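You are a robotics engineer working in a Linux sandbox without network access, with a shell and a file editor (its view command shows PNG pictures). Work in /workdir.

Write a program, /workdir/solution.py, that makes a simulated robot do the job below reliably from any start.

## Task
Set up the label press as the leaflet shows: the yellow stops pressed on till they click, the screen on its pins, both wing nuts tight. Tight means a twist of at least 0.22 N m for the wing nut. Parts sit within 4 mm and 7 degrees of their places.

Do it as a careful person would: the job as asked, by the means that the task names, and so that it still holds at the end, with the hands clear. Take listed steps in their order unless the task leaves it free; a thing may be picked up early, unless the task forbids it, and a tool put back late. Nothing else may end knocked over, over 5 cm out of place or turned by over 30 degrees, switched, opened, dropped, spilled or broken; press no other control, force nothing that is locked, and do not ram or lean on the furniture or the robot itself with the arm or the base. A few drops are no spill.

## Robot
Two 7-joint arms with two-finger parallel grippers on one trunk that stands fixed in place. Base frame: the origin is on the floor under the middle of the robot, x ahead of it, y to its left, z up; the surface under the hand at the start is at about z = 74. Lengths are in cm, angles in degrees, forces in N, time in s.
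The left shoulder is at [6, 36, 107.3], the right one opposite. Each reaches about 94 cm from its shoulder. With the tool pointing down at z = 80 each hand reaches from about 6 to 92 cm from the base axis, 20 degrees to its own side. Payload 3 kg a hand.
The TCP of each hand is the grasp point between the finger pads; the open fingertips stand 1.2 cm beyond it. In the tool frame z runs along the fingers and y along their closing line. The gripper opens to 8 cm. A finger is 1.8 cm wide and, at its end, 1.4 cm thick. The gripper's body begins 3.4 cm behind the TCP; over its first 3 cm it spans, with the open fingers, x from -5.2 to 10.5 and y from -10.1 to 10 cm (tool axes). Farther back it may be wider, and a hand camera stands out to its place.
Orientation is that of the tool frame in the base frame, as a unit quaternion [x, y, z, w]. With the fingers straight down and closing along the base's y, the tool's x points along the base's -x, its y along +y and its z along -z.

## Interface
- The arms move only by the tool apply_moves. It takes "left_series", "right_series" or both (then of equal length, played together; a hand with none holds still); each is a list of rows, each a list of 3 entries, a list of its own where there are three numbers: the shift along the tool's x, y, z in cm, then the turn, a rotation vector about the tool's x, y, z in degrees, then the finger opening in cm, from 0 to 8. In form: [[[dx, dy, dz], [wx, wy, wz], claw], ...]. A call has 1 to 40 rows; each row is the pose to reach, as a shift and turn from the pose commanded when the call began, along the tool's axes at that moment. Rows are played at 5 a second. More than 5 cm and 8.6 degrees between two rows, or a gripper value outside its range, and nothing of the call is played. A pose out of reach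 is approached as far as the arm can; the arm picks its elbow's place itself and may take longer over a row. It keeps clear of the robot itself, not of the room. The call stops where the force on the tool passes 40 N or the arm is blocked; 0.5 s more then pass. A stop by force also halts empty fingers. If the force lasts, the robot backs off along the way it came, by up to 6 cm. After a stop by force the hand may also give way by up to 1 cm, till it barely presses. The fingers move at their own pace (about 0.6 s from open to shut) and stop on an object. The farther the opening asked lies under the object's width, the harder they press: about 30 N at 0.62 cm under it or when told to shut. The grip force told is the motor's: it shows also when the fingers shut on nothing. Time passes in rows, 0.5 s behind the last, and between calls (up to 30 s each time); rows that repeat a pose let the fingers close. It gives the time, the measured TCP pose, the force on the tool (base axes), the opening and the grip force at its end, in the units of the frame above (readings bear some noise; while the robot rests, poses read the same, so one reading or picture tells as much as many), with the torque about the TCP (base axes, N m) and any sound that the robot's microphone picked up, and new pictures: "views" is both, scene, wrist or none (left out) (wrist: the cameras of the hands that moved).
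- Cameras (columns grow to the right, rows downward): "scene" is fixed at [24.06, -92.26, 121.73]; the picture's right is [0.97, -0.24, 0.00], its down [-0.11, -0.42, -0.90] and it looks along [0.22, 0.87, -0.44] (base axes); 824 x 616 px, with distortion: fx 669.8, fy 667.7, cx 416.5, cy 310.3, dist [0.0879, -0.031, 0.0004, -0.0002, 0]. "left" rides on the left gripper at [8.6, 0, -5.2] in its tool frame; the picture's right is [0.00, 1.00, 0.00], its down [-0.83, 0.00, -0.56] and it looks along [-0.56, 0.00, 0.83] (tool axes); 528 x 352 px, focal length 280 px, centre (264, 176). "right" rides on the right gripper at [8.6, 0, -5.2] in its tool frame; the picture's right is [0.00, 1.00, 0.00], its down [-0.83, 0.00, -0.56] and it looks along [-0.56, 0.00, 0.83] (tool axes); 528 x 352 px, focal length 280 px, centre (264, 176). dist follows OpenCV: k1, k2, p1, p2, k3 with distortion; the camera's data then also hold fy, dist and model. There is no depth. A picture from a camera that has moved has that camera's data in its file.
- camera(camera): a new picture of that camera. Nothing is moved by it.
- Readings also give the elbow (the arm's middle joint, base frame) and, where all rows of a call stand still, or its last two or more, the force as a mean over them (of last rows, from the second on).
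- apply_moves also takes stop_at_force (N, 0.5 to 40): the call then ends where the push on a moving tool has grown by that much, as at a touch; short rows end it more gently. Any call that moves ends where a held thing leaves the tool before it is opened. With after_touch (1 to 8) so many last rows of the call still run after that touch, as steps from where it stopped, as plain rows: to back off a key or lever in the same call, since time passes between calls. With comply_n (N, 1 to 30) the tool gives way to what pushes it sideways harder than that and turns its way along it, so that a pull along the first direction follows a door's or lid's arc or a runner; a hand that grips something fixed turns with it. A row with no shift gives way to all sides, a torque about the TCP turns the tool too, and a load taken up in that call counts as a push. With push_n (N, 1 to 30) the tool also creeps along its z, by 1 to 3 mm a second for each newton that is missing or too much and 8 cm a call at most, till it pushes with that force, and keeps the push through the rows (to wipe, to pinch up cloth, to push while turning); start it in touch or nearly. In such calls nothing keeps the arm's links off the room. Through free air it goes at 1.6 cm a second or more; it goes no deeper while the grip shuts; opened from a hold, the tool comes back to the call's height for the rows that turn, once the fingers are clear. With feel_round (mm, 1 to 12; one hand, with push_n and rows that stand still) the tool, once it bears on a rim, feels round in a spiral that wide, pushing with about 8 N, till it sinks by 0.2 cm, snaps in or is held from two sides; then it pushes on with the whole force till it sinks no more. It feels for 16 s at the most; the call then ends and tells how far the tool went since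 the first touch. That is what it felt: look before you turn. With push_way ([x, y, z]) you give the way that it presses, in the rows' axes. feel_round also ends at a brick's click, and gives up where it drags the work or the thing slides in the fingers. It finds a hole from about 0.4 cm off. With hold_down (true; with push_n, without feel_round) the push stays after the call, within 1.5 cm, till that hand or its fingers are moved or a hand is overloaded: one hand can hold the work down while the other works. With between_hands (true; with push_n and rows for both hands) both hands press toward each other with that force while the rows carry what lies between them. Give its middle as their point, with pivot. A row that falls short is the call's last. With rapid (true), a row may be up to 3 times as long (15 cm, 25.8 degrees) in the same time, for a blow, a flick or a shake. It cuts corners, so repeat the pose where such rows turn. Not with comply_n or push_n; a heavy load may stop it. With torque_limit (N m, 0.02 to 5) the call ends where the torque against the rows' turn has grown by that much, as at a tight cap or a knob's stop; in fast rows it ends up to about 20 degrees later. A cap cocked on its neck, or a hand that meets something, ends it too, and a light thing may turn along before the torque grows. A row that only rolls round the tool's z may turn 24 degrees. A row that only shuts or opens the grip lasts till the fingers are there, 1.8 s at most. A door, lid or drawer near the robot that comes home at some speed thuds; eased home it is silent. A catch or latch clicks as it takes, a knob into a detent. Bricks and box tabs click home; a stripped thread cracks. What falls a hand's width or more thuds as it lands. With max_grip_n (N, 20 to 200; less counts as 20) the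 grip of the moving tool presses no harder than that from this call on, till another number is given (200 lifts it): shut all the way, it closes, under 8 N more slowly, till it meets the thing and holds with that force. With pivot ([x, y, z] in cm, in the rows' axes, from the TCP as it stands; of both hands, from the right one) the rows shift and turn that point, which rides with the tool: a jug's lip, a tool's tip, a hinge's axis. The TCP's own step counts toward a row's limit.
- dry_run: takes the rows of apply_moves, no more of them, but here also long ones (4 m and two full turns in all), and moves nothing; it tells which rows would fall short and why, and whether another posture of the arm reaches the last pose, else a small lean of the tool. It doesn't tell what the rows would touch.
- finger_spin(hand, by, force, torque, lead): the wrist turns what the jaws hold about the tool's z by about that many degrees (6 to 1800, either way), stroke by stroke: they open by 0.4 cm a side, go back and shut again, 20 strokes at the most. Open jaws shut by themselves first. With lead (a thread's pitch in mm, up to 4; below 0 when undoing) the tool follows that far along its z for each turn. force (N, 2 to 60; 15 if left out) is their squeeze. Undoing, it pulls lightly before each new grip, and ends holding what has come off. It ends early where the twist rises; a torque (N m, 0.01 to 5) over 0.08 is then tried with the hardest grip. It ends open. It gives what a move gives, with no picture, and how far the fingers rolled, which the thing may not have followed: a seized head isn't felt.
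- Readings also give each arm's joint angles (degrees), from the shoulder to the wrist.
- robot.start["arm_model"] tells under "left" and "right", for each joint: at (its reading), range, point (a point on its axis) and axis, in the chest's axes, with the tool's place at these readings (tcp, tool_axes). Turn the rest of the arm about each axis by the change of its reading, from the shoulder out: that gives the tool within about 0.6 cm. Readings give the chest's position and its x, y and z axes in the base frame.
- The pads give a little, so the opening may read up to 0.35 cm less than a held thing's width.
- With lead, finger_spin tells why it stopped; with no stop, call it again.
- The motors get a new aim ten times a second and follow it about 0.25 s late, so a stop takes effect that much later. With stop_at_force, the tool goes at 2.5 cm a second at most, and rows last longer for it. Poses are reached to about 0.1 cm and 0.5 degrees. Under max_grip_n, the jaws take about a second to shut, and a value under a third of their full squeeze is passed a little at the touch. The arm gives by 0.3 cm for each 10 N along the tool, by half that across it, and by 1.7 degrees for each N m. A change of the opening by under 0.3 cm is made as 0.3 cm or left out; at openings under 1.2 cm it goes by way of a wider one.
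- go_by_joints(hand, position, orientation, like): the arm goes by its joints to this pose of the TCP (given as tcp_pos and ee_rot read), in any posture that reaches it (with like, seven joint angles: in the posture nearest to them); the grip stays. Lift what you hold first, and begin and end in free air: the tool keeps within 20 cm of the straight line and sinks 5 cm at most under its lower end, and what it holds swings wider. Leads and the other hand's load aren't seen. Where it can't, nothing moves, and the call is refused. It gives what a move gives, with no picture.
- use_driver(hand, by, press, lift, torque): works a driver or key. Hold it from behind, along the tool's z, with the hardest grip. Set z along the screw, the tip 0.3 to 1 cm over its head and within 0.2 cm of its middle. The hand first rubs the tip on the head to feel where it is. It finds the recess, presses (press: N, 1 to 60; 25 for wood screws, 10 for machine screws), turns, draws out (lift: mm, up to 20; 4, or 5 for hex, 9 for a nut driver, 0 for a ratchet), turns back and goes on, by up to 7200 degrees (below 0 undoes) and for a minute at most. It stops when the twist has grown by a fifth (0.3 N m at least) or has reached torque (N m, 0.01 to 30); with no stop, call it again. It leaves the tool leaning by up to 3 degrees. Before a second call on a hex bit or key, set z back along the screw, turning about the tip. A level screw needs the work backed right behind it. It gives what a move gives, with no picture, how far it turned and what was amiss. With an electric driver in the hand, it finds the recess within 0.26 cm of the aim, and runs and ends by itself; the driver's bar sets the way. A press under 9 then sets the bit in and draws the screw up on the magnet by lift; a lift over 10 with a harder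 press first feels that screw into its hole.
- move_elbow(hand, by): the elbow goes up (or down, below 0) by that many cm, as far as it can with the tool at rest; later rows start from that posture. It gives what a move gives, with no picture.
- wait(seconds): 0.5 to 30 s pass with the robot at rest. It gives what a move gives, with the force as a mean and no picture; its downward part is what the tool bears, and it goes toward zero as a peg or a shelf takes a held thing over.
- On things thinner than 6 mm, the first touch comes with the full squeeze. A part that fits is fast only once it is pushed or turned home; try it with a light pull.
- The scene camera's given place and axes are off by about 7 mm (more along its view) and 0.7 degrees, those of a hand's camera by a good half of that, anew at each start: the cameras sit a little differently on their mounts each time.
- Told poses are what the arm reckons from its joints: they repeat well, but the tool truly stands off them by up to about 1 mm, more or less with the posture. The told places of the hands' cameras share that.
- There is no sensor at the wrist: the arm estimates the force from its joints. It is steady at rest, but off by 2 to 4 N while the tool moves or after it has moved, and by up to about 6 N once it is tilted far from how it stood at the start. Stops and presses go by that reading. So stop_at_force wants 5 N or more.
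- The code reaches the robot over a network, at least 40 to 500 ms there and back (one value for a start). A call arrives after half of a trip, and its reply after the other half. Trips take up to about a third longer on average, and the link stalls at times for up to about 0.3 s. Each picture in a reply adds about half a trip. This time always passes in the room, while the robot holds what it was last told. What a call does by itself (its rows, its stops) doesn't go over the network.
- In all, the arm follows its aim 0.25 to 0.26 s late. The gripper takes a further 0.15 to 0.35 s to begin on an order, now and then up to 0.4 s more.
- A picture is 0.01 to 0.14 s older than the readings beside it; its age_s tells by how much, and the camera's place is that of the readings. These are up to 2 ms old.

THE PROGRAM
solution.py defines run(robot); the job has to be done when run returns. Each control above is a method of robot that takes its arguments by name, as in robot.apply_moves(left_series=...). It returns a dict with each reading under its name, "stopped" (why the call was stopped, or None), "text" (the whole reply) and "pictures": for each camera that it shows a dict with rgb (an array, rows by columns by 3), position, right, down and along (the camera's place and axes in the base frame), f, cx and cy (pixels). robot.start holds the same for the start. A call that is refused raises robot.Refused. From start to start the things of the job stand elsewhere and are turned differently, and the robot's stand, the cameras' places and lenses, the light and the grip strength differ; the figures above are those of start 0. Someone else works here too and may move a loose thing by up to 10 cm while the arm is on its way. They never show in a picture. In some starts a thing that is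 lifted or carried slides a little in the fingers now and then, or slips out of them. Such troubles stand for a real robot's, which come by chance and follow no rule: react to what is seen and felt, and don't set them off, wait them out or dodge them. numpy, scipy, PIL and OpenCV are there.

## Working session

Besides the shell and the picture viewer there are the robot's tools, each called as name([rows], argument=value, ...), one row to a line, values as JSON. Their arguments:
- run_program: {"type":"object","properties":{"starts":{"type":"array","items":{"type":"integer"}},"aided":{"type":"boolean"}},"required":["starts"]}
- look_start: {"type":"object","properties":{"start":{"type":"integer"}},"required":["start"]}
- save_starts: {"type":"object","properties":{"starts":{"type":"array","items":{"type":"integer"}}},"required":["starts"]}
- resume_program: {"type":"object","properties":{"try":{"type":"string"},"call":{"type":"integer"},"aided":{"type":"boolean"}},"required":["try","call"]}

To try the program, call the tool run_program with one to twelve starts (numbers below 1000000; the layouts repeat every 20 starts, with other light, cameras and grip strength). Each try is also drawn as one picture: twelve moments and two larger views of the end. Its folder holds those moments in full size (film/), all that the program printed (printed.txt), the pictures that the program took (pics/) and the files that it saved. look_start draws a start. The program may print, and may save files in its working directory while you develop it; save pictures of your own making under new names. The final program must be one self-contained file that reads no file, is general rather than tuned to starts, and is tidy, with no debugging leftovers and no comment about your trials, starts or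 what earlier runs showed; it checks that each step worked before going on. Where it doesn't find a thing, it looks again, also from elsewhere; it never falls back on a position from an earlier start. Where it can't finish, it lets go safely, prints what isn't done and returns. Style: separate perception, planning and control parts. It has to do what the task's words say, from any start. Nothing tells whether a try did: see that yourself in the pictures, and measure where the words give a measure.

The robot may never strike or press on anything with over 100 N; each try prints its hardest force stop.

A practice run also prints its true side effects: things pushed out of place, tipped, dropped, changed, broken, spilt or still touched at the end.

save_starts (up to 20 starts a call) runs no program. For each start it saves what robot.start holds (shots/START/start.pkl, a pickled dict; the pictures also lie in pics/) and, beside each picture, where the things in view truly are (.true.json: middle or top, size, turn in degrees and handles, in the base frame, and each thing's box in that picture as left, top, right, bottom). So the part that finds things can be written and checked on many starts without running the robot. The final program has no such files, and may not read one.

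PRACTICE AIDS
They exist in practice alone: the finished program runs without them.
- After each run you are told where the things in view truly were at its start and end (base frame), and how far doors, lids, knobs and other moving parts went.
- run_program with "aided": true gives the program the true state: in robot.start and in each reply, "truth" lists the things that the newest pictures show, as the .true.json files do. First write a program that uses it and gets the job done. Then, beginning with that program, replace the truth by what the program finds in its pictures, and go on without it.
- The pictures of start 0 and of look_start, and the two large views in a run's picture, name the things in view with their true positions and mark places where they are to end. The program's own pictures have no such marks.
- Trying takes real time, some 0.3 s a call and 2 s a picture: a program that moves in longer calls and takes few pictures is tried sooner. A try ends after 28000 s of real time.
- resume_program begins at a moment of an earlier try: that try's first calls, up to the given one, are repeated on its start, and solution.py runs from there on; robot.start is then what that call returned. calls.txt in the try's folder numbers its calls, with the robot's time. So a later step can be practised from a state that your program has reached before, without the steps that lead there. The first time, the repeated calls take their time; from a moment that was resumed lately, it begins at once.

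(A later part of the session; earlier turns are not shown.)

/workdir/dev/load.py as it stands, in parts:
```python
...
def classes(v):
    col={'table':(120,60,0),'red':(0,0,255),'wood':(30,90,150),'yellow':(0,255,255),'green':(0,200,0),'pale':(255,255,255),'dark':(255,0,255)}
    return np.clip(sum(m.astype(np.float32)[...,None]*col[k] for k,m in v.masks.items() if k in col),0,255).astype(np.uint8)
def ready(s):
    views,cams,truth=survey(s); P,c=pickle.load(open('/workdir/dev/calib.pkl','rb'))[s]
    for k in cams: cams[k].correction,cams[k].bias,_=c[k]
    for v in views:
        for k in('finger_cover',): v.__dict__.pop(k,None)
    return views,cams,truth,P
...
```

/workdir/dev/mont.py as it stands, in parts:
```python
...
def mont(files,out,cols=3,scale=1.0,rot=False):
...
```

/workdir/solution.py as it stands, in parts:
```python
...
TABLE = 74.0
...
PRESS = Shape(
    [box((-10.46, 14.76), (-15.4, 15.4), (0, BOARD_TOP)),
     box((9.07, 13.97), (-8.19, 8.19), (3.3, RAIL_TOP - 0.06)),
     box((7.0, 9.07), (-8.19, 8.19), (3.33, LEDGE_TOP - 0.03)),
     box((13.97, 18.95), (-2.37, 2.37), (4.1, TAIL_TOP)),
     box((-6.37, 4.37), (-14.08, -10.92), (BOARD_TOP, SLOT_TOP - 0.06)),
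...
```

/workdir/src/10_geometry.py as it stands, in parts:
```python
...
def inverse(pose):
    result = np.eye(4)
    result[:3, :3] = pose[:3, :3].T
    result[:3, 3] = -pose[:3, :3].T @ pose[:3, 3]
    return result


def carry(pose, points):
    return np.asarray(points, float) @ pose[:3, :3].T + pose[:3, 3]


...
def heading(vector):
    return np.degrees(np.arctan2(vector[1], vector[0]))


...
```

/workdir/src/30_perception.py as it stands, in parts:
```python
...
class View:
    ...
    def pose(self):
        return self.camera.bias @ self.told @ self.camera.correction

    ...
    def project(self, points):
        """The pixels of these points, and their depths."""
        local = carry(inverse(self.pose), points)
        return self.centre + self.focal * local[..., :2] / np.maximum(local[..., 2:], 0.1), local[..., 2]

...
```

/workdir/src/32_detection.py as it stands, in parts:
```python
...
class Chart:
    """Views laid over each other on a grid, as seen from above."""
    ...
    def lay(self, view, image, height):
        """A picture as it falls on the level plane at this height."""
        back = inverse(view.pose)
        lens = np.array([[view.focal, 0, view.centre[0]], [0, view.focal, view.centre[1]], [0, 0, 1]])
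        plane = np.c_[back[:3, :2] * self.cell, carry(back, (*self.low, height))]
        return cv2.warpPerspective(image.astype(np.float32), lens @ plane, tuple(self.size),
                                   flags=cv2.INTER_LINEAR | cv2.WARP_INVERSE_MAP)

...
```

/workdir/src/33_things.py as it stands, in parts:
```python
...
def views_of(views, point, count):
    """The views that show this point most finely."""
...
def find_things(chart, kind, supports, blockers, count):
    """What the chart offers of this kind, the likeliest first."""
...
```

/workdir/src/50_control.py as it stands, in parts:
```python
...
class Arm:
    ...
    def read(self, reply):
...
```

```bash
cd /workdir && cat src/40_planning.py src/50_control.py dev/load.py dev/prep.py dev/x_survey.py dev/build.py; cat /tmp/c1.py
```

```text
# ======================================================================================
# Planning
# ======================================================================================

def split_turn(pose):
    """A tool's orientation as a heading and, after it, a lean (a level rotation vector)."""
    x, y, z, w = Rotation.from_matrix(pose[:3, :3] @ DOWN[:3, :3].T).as_quat()
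    yaw = wrap(2 * np.degrees(np.arctan2(z, w)))
    return yaw, rotation_vector(turn(z=-yaw) @ pose @ inverse(DOWN))


def tool_pose(position, yaw=0.0, pitch=0.0, roll=0.0):
    """The fingers point down and the camera looks along the heading. Pitch raises the camera's side."""
    return flat_pose(*position, yaw) @ turn(roll, pitch) @ DOWN


def viewing_pose(target, distance, yaw=0.0, pitch=0.0):
    """The tool's pose that has the target in the middle of its camera's picture."""
    return tool_pose(target, yaw, pitch) @ turn(*rotation_vector(MOUNT)) @ shift(z=-distance) @ inverse(MOUNT)


def path_between(start, goal, yaw_change=None, step=4.0, swing=7.5):
    """Poses along a straight way, easing in and out."""
    (yaw, lean), (goal_yaw, goal_lean) = split_turn(start), split_turn(goal)
    yaw_change = wrap(goal_yaw - yaw) if yaw_change is None else yaw_change
    way = goal[:3, 3] - start[:3, 3]
    rows = max(np.linalg.norm(way) / step, np.hypot(yaw_change, 1.3 * np.linalg.norm(goal_lean - lean)) / swing)
    count = int(np.ceil(rows + 1e-6))
    speeds = np.ones(count) if count < 3 else np.r_[0.35, 0.7, np.ones(count - 2), 0.7, 0.35]
    return [tool_pose(start[:3, 3] + share * way, yaw + share * yaw_change) @ DOWN @ turn(*(lean + share * (goal_lean - lean))) @ DOWN
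            for share in np.cumsum(speeds) / speeds.sum()]


class Kinematics:
    """An arm's joints. It works on many postures at once."""

    def __init__(self, model, chest):
        self.rest = np.array(model["at"], float)
        self.low, self.high = np.array(model["range"], float).T
        self.points = carry(chest, model["point"])
        self.axes = unit(np.array(model["axis"], float) @ chest[:3, :3].T)
        tool = shift(*model["tcp"])
        tool[:3, :3] = Rotation.from_matrix(np.array(model["tool_axes"], float).T).as_matrix()
        self.tool = chest @ tool
        self.shoulder = self.points[0]
        self.cross = np.cross(np.eye(3), self.axes[:, None])

    def links(self, joints):
        """How far each link has moved from its rest, as poses."""
        angles = np.radians(joints - self.rest)[..., None, None]
        turns = np.eye(3) + np.sin(angles) * self.cross + (1 - np.cos(angles)) * self.cross @ self.cross
        links = np.tile(np.eye(4), (len(joints), 7, 1, 1))
        links[..., :3, :3] = turns
        links[..., :3, 3] = self.points - (turns @ self.points[..., None])[..., 0]
        for joint in range(1, 7):
            links[:, joint] = links[:, joint - 1] @ links[:, joint]
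        return links

    def bearing(self, pose):
        return heading(pose[:3, 3] - self.shoulder)

    def roll_for(self, pose):
        """The last joint's angle for this pose's heading with the tool pointing down."""
        change = split_turn(pose)[0] - split_turn(self.tool)[0] - self.bearing(pose) + self.bearing(self.tool)
        middle = (self.low[6] + self.high[6]) / 2
        return middle + wrap(self.rest[6] + change * np.sign(self.axes[6, 2]) - middle)

    def yaw_change(self, start, goal):
        """The turn between two poses that keeps the last joint clear of its ends."""
        rolled = (self.roll_for(goal) - self.roll_for(start)) * np.sign(self.axes[6, 2])
        return rolled + self.bearing(goal) - self.bearing(start)

    def postures(self, poses):
        """Elbow-up joint angles for these poses, and the room (degrees) that each leaves to the joints' ends."""
        poses = np.array(poses)
        joints = np.tile([0, 15, 0, 120, 0, 45, 0.0], (len(poses), 1))
        joints[:, 0] = [self.bearing(pose) * np.sign(self.axes[0, 2]) for pose in poses]
        joints[:, 6] = [self.roll_for(pose) for pose in poses]
        ease = np.array([1, 1, 0.15, 1, 1, 1, 1])
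        for _ in range(24):
            links = self.links(joints)
            tools = links[:, 6] @ self.tool
            axes = (links[..., :3, :3] @ self.axes[..., None])[..., 0]
            points = (links[..., :3, :3] @ self.points[..., None])[..., 0] + links[..., :3, 3]
            twist = Rotation.from_matrix(poses[:, :3, :3] @ tools[:, :3, :3].transpose(0, 2, 1)).as_rotvec()
            error = np.c_[(poses[:, :3, 3] - tools[:, :3, 3]) / 30, twist]
            jacobian = np.concatenate([np.cross(axes, tools[:, None, :3, 3] - points) / 30, axes], axis=2)
            eased = jacobian * ease[:, None]
            gram = jacobian.transpose(0, 2, 1) @ eased + 0.002 * np.eye(6)
            step = np.degrees(eased @ np.linalg.solve(gram, error[..., None]))[..., 0]
            joints += step / np.maximum(1, np.abs(step).max(1, keepdims=True) / 15)
            joints[:, 3] = np.maximum(joints[:, 3], 28)
        room = np.minimum(joints - self.low, self.high - joints).min(1)
        room = np.minimum(room, np.minimum(joints[:, 5] - 8, 2 * (joints[:, 3] - 28)))
        return joints, np.where(np.linalg.norm(error, axis=1) < 0.01, room, -1.0)


# ======================================================================================
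# Control
# ======================================================================================

class Setback(Exception):
    """A step did not go as planned."""


class Arm:
    """One arm. It keeps track of the pose that it was last told, since all moves count from that."""

    def __init__(self, robot, side):
        self.robot, self.side = robot, side
        self.outward = 1 if side == "left" else -1
        self.camera = Camera()
        chest = shift(*robot.start["chest position"])
        chest[:3, :3] = np.array(robot.start["chest axes"]).T
        self.kinematics = Kinematics(robot.start["arm_model"][side], chest)
        self.skew = np.zeros(3)
        self.read(robot.start)
        self.pose, self.opening = self.measured.copy(), min(8.0, self.gap)

    def read(self, reply):
        self.reply = reply
        if self.side + "_tcp_pos" in reply:
            self.measured = shift(*(reply[self.side + "_tcp_pos"] + self.skew))
            self.measured[:3, :3] = Rotation.from_quat(reply[self.side + "_ee_rot"]).as_matrix()
            self.gap = reply[self.side + "_finger_gap"]
            self.force = np.array(reply[self.side + "_ft_force"])
            self.torque = np.array(reply[self.side + "_ft_torque"])
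            self.joints = np.array(reply[self.side + "_joint angles"])

    def rows(self, poses):
        moves = [inverse(self.pose) @ pose for pose in poses]
        return {self.side + "_series": [[move[:3, 3].tolist(), rotation_vector(move).tolist(), float(self.opening)]
                                        for move in moves]}

    def play(self, poses, **options):
        """Goes through the poses; true if nothing stopped the tool or held it back."""
        for first in range(0, len(poses), 40):
            part = poses[first:first + 40]
            self.read(self.robot.apply_moves(**self.rows(part), **options))
            miss = inverse(part[-1]) @ self.measured
            if self.reply["stopped"] or np.linalg.norm(miss[:3, 3]) > 0.35 or np.linalg.norm(rotation_vector(miss)) > 1.2:
                self.pose = self.measured.copy()
                return False
            self.pose = part[-1]
        return True

    def move(self, goal, step=4.0, **options):
        return self.play(path_between(self.pose, goal, self.kinematics.yaw_change(self.pose, goal), step), **options)

    def set_opening(self, opening, **options):
        self.opening = float(np.clip(opening, 0, 8))
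        self.play([self.pose], **options)

    def look(self):
        """A new picture. The camera's place also tells most finely where the tool stands."""
        view = View(self.robot.camera(camera=self.side)["pictures"][self.side], self.camera, self.gap)
        change = 0.5 * (view.tool[:3, 3] - self.measured[:3, 3])
        self.skew = self.skew + change
        self.measured[:3, 3] += change
        self.pose = view.tool
        return view

import sys,pickle,glob,json,time
sys.path.insert(0,'/workdir/dev')
from mont import mont
for _f in sorted(glob.glob('/workdir/src/*.py')): exec(compile(open(_f).read(),_f,'exec'))
np.set_printoptions(precision=3,suppress=True,linewidth=170)
def pic(path):
    d=json.load(open(path+'.json')); d['rgb']=cv2.imread(path+'.png')[:,:,::-1].copy(); return d
def draw(v,items,scale=2,crop=None,colour=(0,255,0)):
    im=cv2.resize(v.rgb[:,:,::-1],None,fx=scale,fy=scale,interpolation=cv2.INTER_CUBIC); pts=[]
    for shape,T in items:
        eye=carry(inverse(T),v.pose[:3,3]); S=shape.outline(eye); S=S[~shape.hides(S[:,:3],eye)]
        p,z=v.project(carry(T,S[:,:3])); p=p[(z>1)&(np.abs(p)<2000).all(1)]; pts.append(p)
        for q in p: cv2.circle(im,tuple(((q+.5)*scale*16-8).astype(int)),16,colour,-1,cv2.LINE_AA,4)
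    if crop and len(pts[0]):
        c=((pts[0].min(0)+pts[0].max(0))/2*scale); im=cv2.getRectSubPix(im,(crop,crop),(float(c[0]),float(c[1])))
    return im[::-1,::-1].copy()
def cam0(side):
    c=Camera(); k={'right':(-0.079,0.456,0.051,-0.395,0.003,0.277),'left':(0.078,-0.157,-0.267,0.098,-0.014,0.132)}[side]
    c.correction=shift(*k[:3])@turn(*k[3:]); return c
def ortho(v,T,xs,ys,ppc,grid=1.0):
    """plane z=0 of T; x right, y up"""
    gx,gy=np.meshgrid(np.arange(xs[0],xs[1],1/ppc),np.arange(ys[1],ys[0],-1/ppc))
    p=v.project(carry(T,np.dstack([gx,gy,0*gx])))[0].astype(np.float32)
    im=cv2.remap(np.ascontiguousarray(v.rgb[:,:,::-1]),p[...,0],p[...,1],cv2.INTER_CUBIC); o=im.copy()
    for x in np.arange(np.ceil(xs[0]),xs[1],grid): c=int(round((x-xs[0])*ppc)); cv2.line(o,(c,0),(c,9999),(255,0,255) if x==0 else (255,255,255),1)
    for y in np.arange(np.ceil(ys[0]),ys[1],grid): c=int(round((ys[1]-y)*ppc)); cv2.line(o,(0,c),(9999,c),(255,0,255) if y==0 else (255,255,255),1)
    return cv2.addWeighted(im,.7,o,.3,0)
def survey(s,run=None):
    f=sorted(glob.glob(f'/workdir/runs/{run or "*"}_start{s}/log.pkl'))[-1]
    log,truth=pickle.load(open(f,'rb')); cams={'left':Camera(),'right':Camera()}; views=[]
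    for side,tag,gap,p,_,_ in log:
        v=View(p,cams[side],gap); v.side,v.tag=side,tag; views.append(v)
    for k,c in cams.items(): c.table_colour=table_colour([v for v in views if v.side==k and v.tag=='survey'])
    return views,cams,truth
def classes(v):
    col={'table':(120,60,0),'red':(0,0,255),'wood':(30,90,150),'yellow':(0,255,255),'green':(0,200,0),'pale':(255,255,255),'dark':(255,0,255)}
    return np.clip(sum(m.astype(np.float32)[...,None]*col[k] for k,m in v.masks.items() if k in col),0,255).astype(np.uint8)
def ready(s):
    views,cams,truth=survey(s); P,c=pickle.load(open('/workdir/dev/calib.pkl','rb'))[s]
    for k in cams: cams[k].correction,cams[k].bias,_=c[k]
    for v in views:
        for k in('finger_cover',): v.__dict__.pop(k,None)
    return views,cams,truth,P
SH={'yellow lay stop':'stop','white platen':'platen','rubber screen rest':'rest','printing screen':'screen','clamp bar':'bar','thick washer':'washer','wing nut':'nut','counterweight':'weight','ink pot':'pot','squeegee':'squeegee'}
def true_pose(t):
    k=SH[t['name']]; x,y,z=t['centre']; a=t['yaw']; f=t['foot_top_z'][0]
    if k=='stop': return flat_pose(x,y,z,a)@turn(x=90)@shift(z=-1.09)
    if k=='nut': return flat_pose(x,y,74.75,a)@turn(x=90)@shift(z=-1.03)
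    return flat_pose(x,y,f,a+90)
exec(open('/workdir/dev/load.py').read())
out={}
for s in range(20):
    views,cams,truth=survey(s); sv=[v for v in views if v.tag=='survey']
    f=Chart(sv,(20,-45),(100,30),0.5).find(PRESS_PATCHES,TABLE,np.arange(-45,46,3),20); P=f[0][1]; Q={}
    for k,c in cams.items(): Q[k]=calibrate(c,[v for v in views if v.side==k and v.tag=='tour'],P)
    if any(q is None for q in Q.values()): print(s,'FAIL',Q,sum(v.tag=='tour' for v in views)); Q={k:(q if q is not None else P) for k,q in Q.items()}
    P=flat_pose(*(Q['left'][:2,3]+Q['right'][:2,3])/2,TABLE,np.mean([heading(q[:,0]) for q in Q.values()]))
    for k,c in cams.items(): c.bias=shift(*(P[:3,3]-Q[k][:3,3]))
    out[s]=(P,{k:(c.correction,c.bias,c.table_colour) for k,c in cams.items()})
    print(s,round(float(f[0][0]),2),P[:2,3].round(1),round(heading(P[:,0]),1),'bias',cams['left'].bias[:3,3].round(2),cams['right'].bias[2,3].round(2),'dyaw',round(heading(Q['left'][:,0])-heading(Q['right'][:,0]),2),'max corr',np.abs([pose_error(c.correction) for c in cams.values()]).max(0).round(1),sum(v.tag=='tour' for v in views))
pickle.dump(out,open('/workdir/dev/calib.pkl','wb'))
def run(robot):
    import pickle,time
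    arms=[Arm(robot,'left'),Arm(robot,'right')]
    log=[]; truth={}
    def note(d):
        for t in d.get('truth',[]) if isinstance(d.get('truth'),list) else d.get('truth',{}).get('things',[]): truth[(t['name'],tuple(t.get('centre',t.get('top'))))]=t
    note(robot.start)
    def snap(a,tag):
        d=robot.camera(camera=a.side); note(d); log.append((a.side,tag,a.gap,d['pictures'][a.side],a.pose.copy(),a.measured.copy()))
    def park(a): a.move(tool_pose((36,58*a.outward,103)))
    for a in arms:
        a.move(shift(z=104-a.pose[2,3])@a.pose); park(a)
    for a in arms:
        for x,y,pitch in [(40,56,22),(64,54,15),(64,32,15),(40,32,22),(40,8,22),(64,8,15)]:
            ok=a.move(tool_pose((x,y*a.outward,102.5),0,pitch)); snap(a,'survey')
            if not ok: print('short',a.side,x,y,a.reply['text'])
        a.move(tool_pose((45,30*a.outward,103))); park(a)
    cams={a.side:a.camera for a in arms}
    views=[View(p,cams[side],gap) for side,tag,gap,p,_,_ in log]
    for c in cams.values(): c.table_colour=table_colour([v for v in views if v.camera is c])
    press=Chart(views,(20,-45),(100,30),0.5).find(PRESS_PATCHES,TABLE,np.arange(-45,46,3),20)[0][1]
    for a in arms:
        a.move(tool_pose((45,25*a.outward,100)))
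        for yaw,pitch,tx,dist in [(0,25,2,26),(-45,-5,0,22),(40,0,3,24),(90,0,12,22),(125,25,4,24),(170,0,3,22)]:
            c=[viewing_pose(carry(press,(tx,dy*a.outward,2)),dist,-a.outward*yaw,pitch*k) for dy in (0,4,8,12) for k in (1,0.4,0)]
            q,room=a.kinematics.postures(c); g=[p for p,r in zip(c,room) if r>8]
            if not g: print('none',a.side,yaw,room.round()); continue
            ok=a.move(g[0]); snap(a,'tour')
            if not ok: print('short',a.side,yaw,a.reply['text'])
        a.move(tool_pose((45,25*a.outward,100))); park(a)
    pickle.dump((log,list(truth.values())),open('log.pkl','wb'))
import glob,sys
def source(): return ''.join(open(f).read() for f in sorted(glob.glob('/workdir/src/*.py')))
if __name__=='__main__':
    s=source().rstrip()+'\n'
    for extra in sys.argv[1:]: s+='\n\n'+open(extra).read()
    open('/workdir/solution.py','w').write(s)
exec(open('/workdir/dev/load.py').read())
NM={'yellow stop':'yellow lay stop','platen':'white platen','rubber rest':'rubber screen rest','screen':'printing screen','washer':'thick washer'}
for s in map(int,sys.argv[1:]):
    views,cams,truth,P=ready(s); sv=[v for v in views if v.tag=='survey']; t0=time.time()
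    known=[(PRESS,P)]; out=[]
    lo,hi=P[:2,3]+(-21,-62),P[:2,3]+(40,62)
    for kind,sup in((LEAFLETS,0),(SCREENS,0),(BARS,1.2),(TRAYS,0),(WASHERS,1.2),(BLOCKS,0),(PLATENS,0),(POTS,0),(SQUEEGEES,0),(WEIGHTS,0),(RESTS,0),(STOPS,0),(NUTS,0)):
        mask=[b for b in known if not(kind is TRAYS and b[0] is BAR or kind is WASHERS and b[0] is TRAY)]
        ch=Chart(sv,lo,hi,0.5 if kind.shape.radius>4 else 0.25,mask)
        f=find_things(ch,kind,[TABLE+sup],known,kind.count)
        tr=[np.array(t['centre']) for t in truth if t['name']==NM.get(kind.name,kind.name)]
        o=kind.name.split()[-1][:5]+':'
        for i,th in enumerate(f[:kind.count+1]):
            d=min([np.linalg.norm(th.middle[:2]-c[:2]) for c in tr],default=0)
            o+=('|' if i==kind.count else ' ')+f'{th.quality*100:.0f}'+('!' if (d>0.5)==(i<kind.count) and tr else '')
        out.append(o); known+=[th.body for th in f[:kind.count] if th.quality>0.2]
    print(s,*out,f'{time.time()-t0:.0f}s',flush=True)
```

View /workdir/start0/pics/000_scene.png

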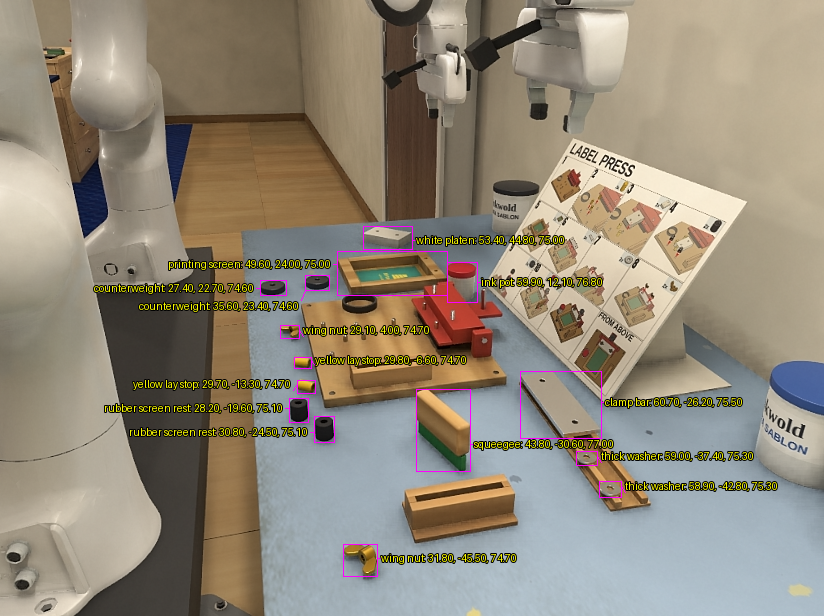

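```bash
cd /workdir && ls runs | tail -30; ls runs/010_start19 runs/010_start19/pics | head -60; cat dev/mont.py
```

```text
002_start1
003_start0
004_start0
005_start0
006_start0
007_start0
008_start0
008_start9
009_start1
009_start10
009_start11
009_start2
009_start3
009_start4
009_start5
009_start6
009_start7
009_start8
010_start0
010_start12
010_start13
010_start14
010_start15
010_start16
010_start17
010_start18
010_start19
011_start0
runs/010_start19:
calls.txt
film
film.png
log.pkl
pics
printed.txt
solution.py

runs/010_start19/pics:
000_left.json
000_left.png
000_right.json
000_right.png
000_scene.json
000_scene.png
008_left.json
008_left.png
010_left.json
010_left.png
013_left.json
013_left.png
015_left.json
015_left.png
018_left.json
018_left.png
020_left.json
020_left.png
025_right.json
025_right.png
028_right.json
028_right.png
030_right.json
030_right.png
033_right.json
033_right.png
035_right.json
035_right.png
038_right.json
038_right.png
045_left.json
045_left.png
047_left.json
047_left.png
050_left.json
050_left.png
052_left.json
052_left.png
055_left.json
055_left.png
057_left.json
057_left.png
064_right.json
064_right.png
067_right.json
067_right.png
069_right.json
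069_right.png
072_right.json
072_right.png
import sys,cv2,numpy as np
def mont(files,out,cols=3,scale=1.0,rot=False):
    ims=[cv2.imread(f) if isinstance(f,str) else f for f in files]
    if rot: ims=[i[::-1,::-1] for i in ims]
    ims=[cv2.resize(i,None,fx=scale,fy=scale,interpolation=cv2.INTER_CUBIC if scale>1 else cv2.INTER_AREA) for i in ims]
    h=max(i.shape[0] for i in ims); w=max(i.shape[1] for i in ims)
    rows=(len(ims)+cols-1)//cols
    M=np.zeros((rows*h,cols*w,3),np.uint8)
    for k,i in enumerate(ims):
        M[k//cols*h:k//cols*h+i.shape[0],k%cols*w:k%cols*w+i.shape[1]]=i
        if isinstance(files[k],str): cv2.putText(M,files[k].split('/')[-1][:-4],(k%cols*w+3,k//cols*h+14),0,0.45,(0,255,255),1)
    cv2.imwrite(out,M)
if __name__=='__main__':
    mont(sys.argv[5:],sys.argv[1],int(sys.argv[2]),float(sys.argv[3]),sys.argv[4]=='1')
```

```bash
cd /workdir && cat > /tmp/l1.py <<'E'
exec(open('/workdir/dev/load.py').read())
ims=[]
for s in (2,13,6,18):
    views,cams,truth,P=ready(s); sv=[v for v in views if v.tag=='survey']
    lo,hi=P[:2,3]+(-24,-66),P[:2,3]+(50,66)
    ch=Chart(sv,lo,hi,0.25,[])
    w=[ch.lay(v,wt,TABLE)**2 for v,wt in zip(sv,ch.weights)]
    rgb=sum(np.dstack([ch.lay(v,v.rgb[...,c],TABLE) for c in (2,1,0)])*k[...,None] for v,k in zip(sv,w))/(sum(w)[...,None]+1e-6)
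    ims.append(np.clip(rgb,0,255).astype(np.uint8)[::-1])
    known=[(PRESS,P)]
    ch=Chart(sv,lo,hi,0.5,known)
    f=find_things(ch,LEAFLETS,[TABLE],known,1)
    print(s,[(round(t.quality,2),round(float(t.score),2),(inverse(P)@t.pose)[:2,3].round(1),round(heading(t.pose[:,0]))) for t in f])
    f=find_things(ch,SQUEEGEES,[TABLE],known,1)
    print('  sq',[(round(t.quality,2),round(float(t.score),2),carry(inverse(P),t.middle).round(1),round(heading(t.pose[:,0]))) for t in f[:3]],[(carry(inverse(P),t['centre']).round(1),t['yaw']) for t in truth if t['name']=='squeegee'][:1])
mont(ims,'/tmp/a.png',4,1.2)
E
python3 /tmp/l1.py
```

```text
2 [(np.float64(0.0), 0.94, array([-19.,  39.]), 180), (np.float64(0.0), 0.94, array([-19.,  15.]), 180), (np.float64(0.0), 0.94, array([-19., -41.]), 180)]
  sq [(np.float32(0.7), 0.69, array([ -8.2, -35. ,   3. ]), 14), (np.float32(0.31), 0.56, array([18.7, 33. ,  0.9]), 94), (np.float32(0.3), 0.51, array([ 6.7, 32.1,  0.9]), -86)] [(array([ -8.3, -35. ,   3. ]), 104.0)]
13 [(np.float64(0.0), 0.94, array([-19.,  10.]), 180), (np.float64(0.0), 0.94, array([-19.,  34.]), 180), (np.float64(0.0), 0.94, array([-19., -14.]), 180)]
  sq [(np.float32(0.7), 0.74, array([ -9.8, -37.9,   0.9]), -110), (np.float32(0.33), 0.56, array([19.5, 29.1,  0.9]), 84), (np.float32(0.25), 0.51, array([13.2, 25.5,  0.9]), -6)] [(array([ -9.7, -37.8,   0.9]), -36.0)]
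6 [(np.float64(0.6), 0.94, array([-19.5,  40.9]), 180), (np.float64(0.56), 0.94, array([-19.4, -34.6]), -180), (np.float64(0.5), 0.94, array([-19.5, -10.3]), -180)]
  sq [(np.float32(0.2), 0.57, array([11.2, 28.4,  0.9]), 77), (np.float32(0.19), 0.63, array([-22.8, -62. ,   3. ]), 89), (np.float32(0.18), 0.49, array([ 7.7, 35. ,  0.9]), 167)] [(array([  1.7, -51.3,   3. ]), 36.0)]
18 [(np.float64(0.0), 0.94, array([-19.,  41.]), 180), (np.float64(0.0), 0.94, array([-19.,  -9.]), 180), (np.float64(0.0), 0.93, array([-19.,  15.]), 180)]
  sq [(np.float32(0.25), 0.47, array([11.7, 30.6,  0.9]), 164), (np.float32(0.23), 0.54, array([ 3.4, 62.7,  3. ]), 0), (np.float32(0.22), 0.54, array([20.5, 23.3,  0.9]), 73)] [(array([-12.6, -33.8,   3. ]), 123.0)]
```

View /tmp/a.png

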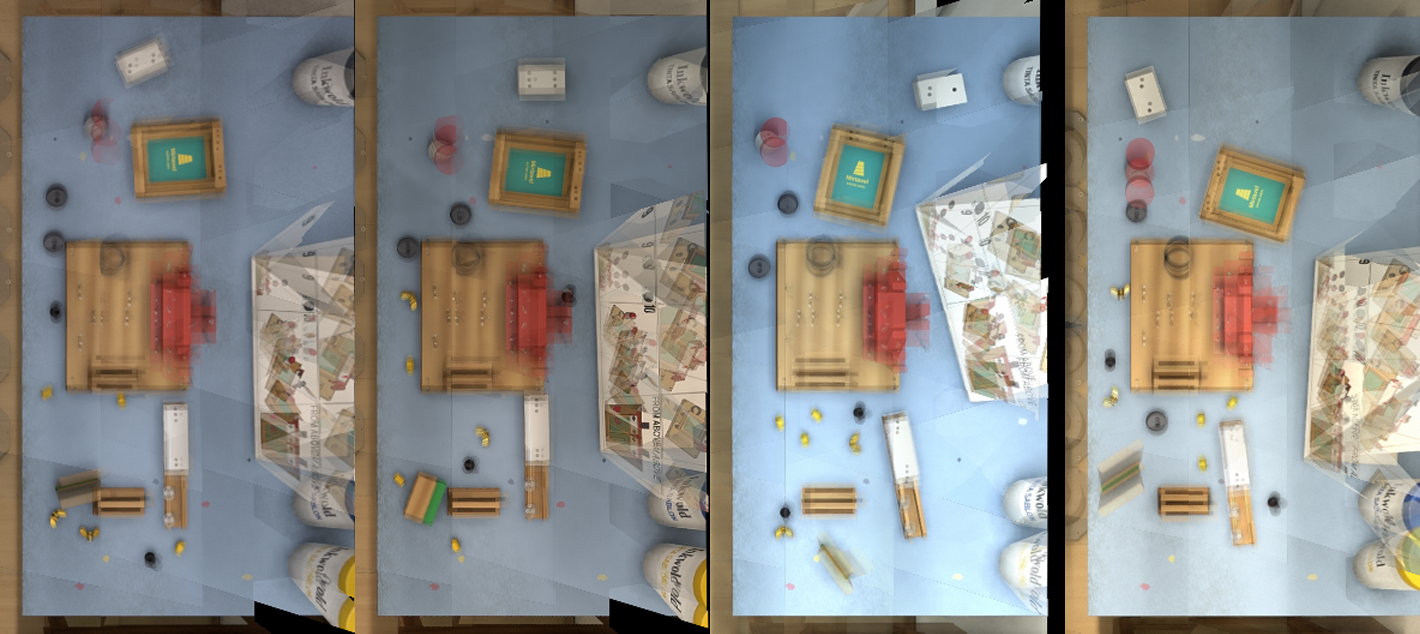

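```bash
cd /workdir && cat > /tmp/l2.py <<'E'
exec(open('/workdir/dev/load.py').read())
ims=[]
for s in (6,18,7,15):
    views,cams,truth,P=ready(s); sv=[v for v in views if v.tag=='survey']
    t=[t for t in truth if t['name']=='squeegee'][0]; c=np.array(t['centre'])
    for v in views_of(sv,c,2):
        p=v.project(c)[0]; 
        for im in (v.rgb[...,::-1].copy(),classes(v)):
            ims.append(cv2.getRectSubPix(im,(110,110),tuple(map(float,p)))[::-1,::-1])
        q=v.project(c+(0,0,3))[0].astype(int); print(s,(v.tints-v.camera.table_colour)[q[1],q[0]].round(2),v.rgb[q[1],q[0]])
mont(ims,'/tmp/a.png',8,1.6)
E
python3 /tmp/l2.py
```

```text
6 [ 0.15 -0.41  0.12] [252 253 183]
6 [ 0.15 -0.42  0.12] [254 253 182]
18 [ 0.19 -0.45  0.08] [254 225 147]
18 [ 0.18 -0.45  0.09] [255 228 148]
7 [ 0.22 -0.42  0.21] [255 229 163]
7 [ 0.24 -0.42  0.17] [250 220 156]
15 [ 0.36 -0.58 -0.01] [184 142  84]
15 [ 0.33 -0.53  0.07] [196 155  99]
```

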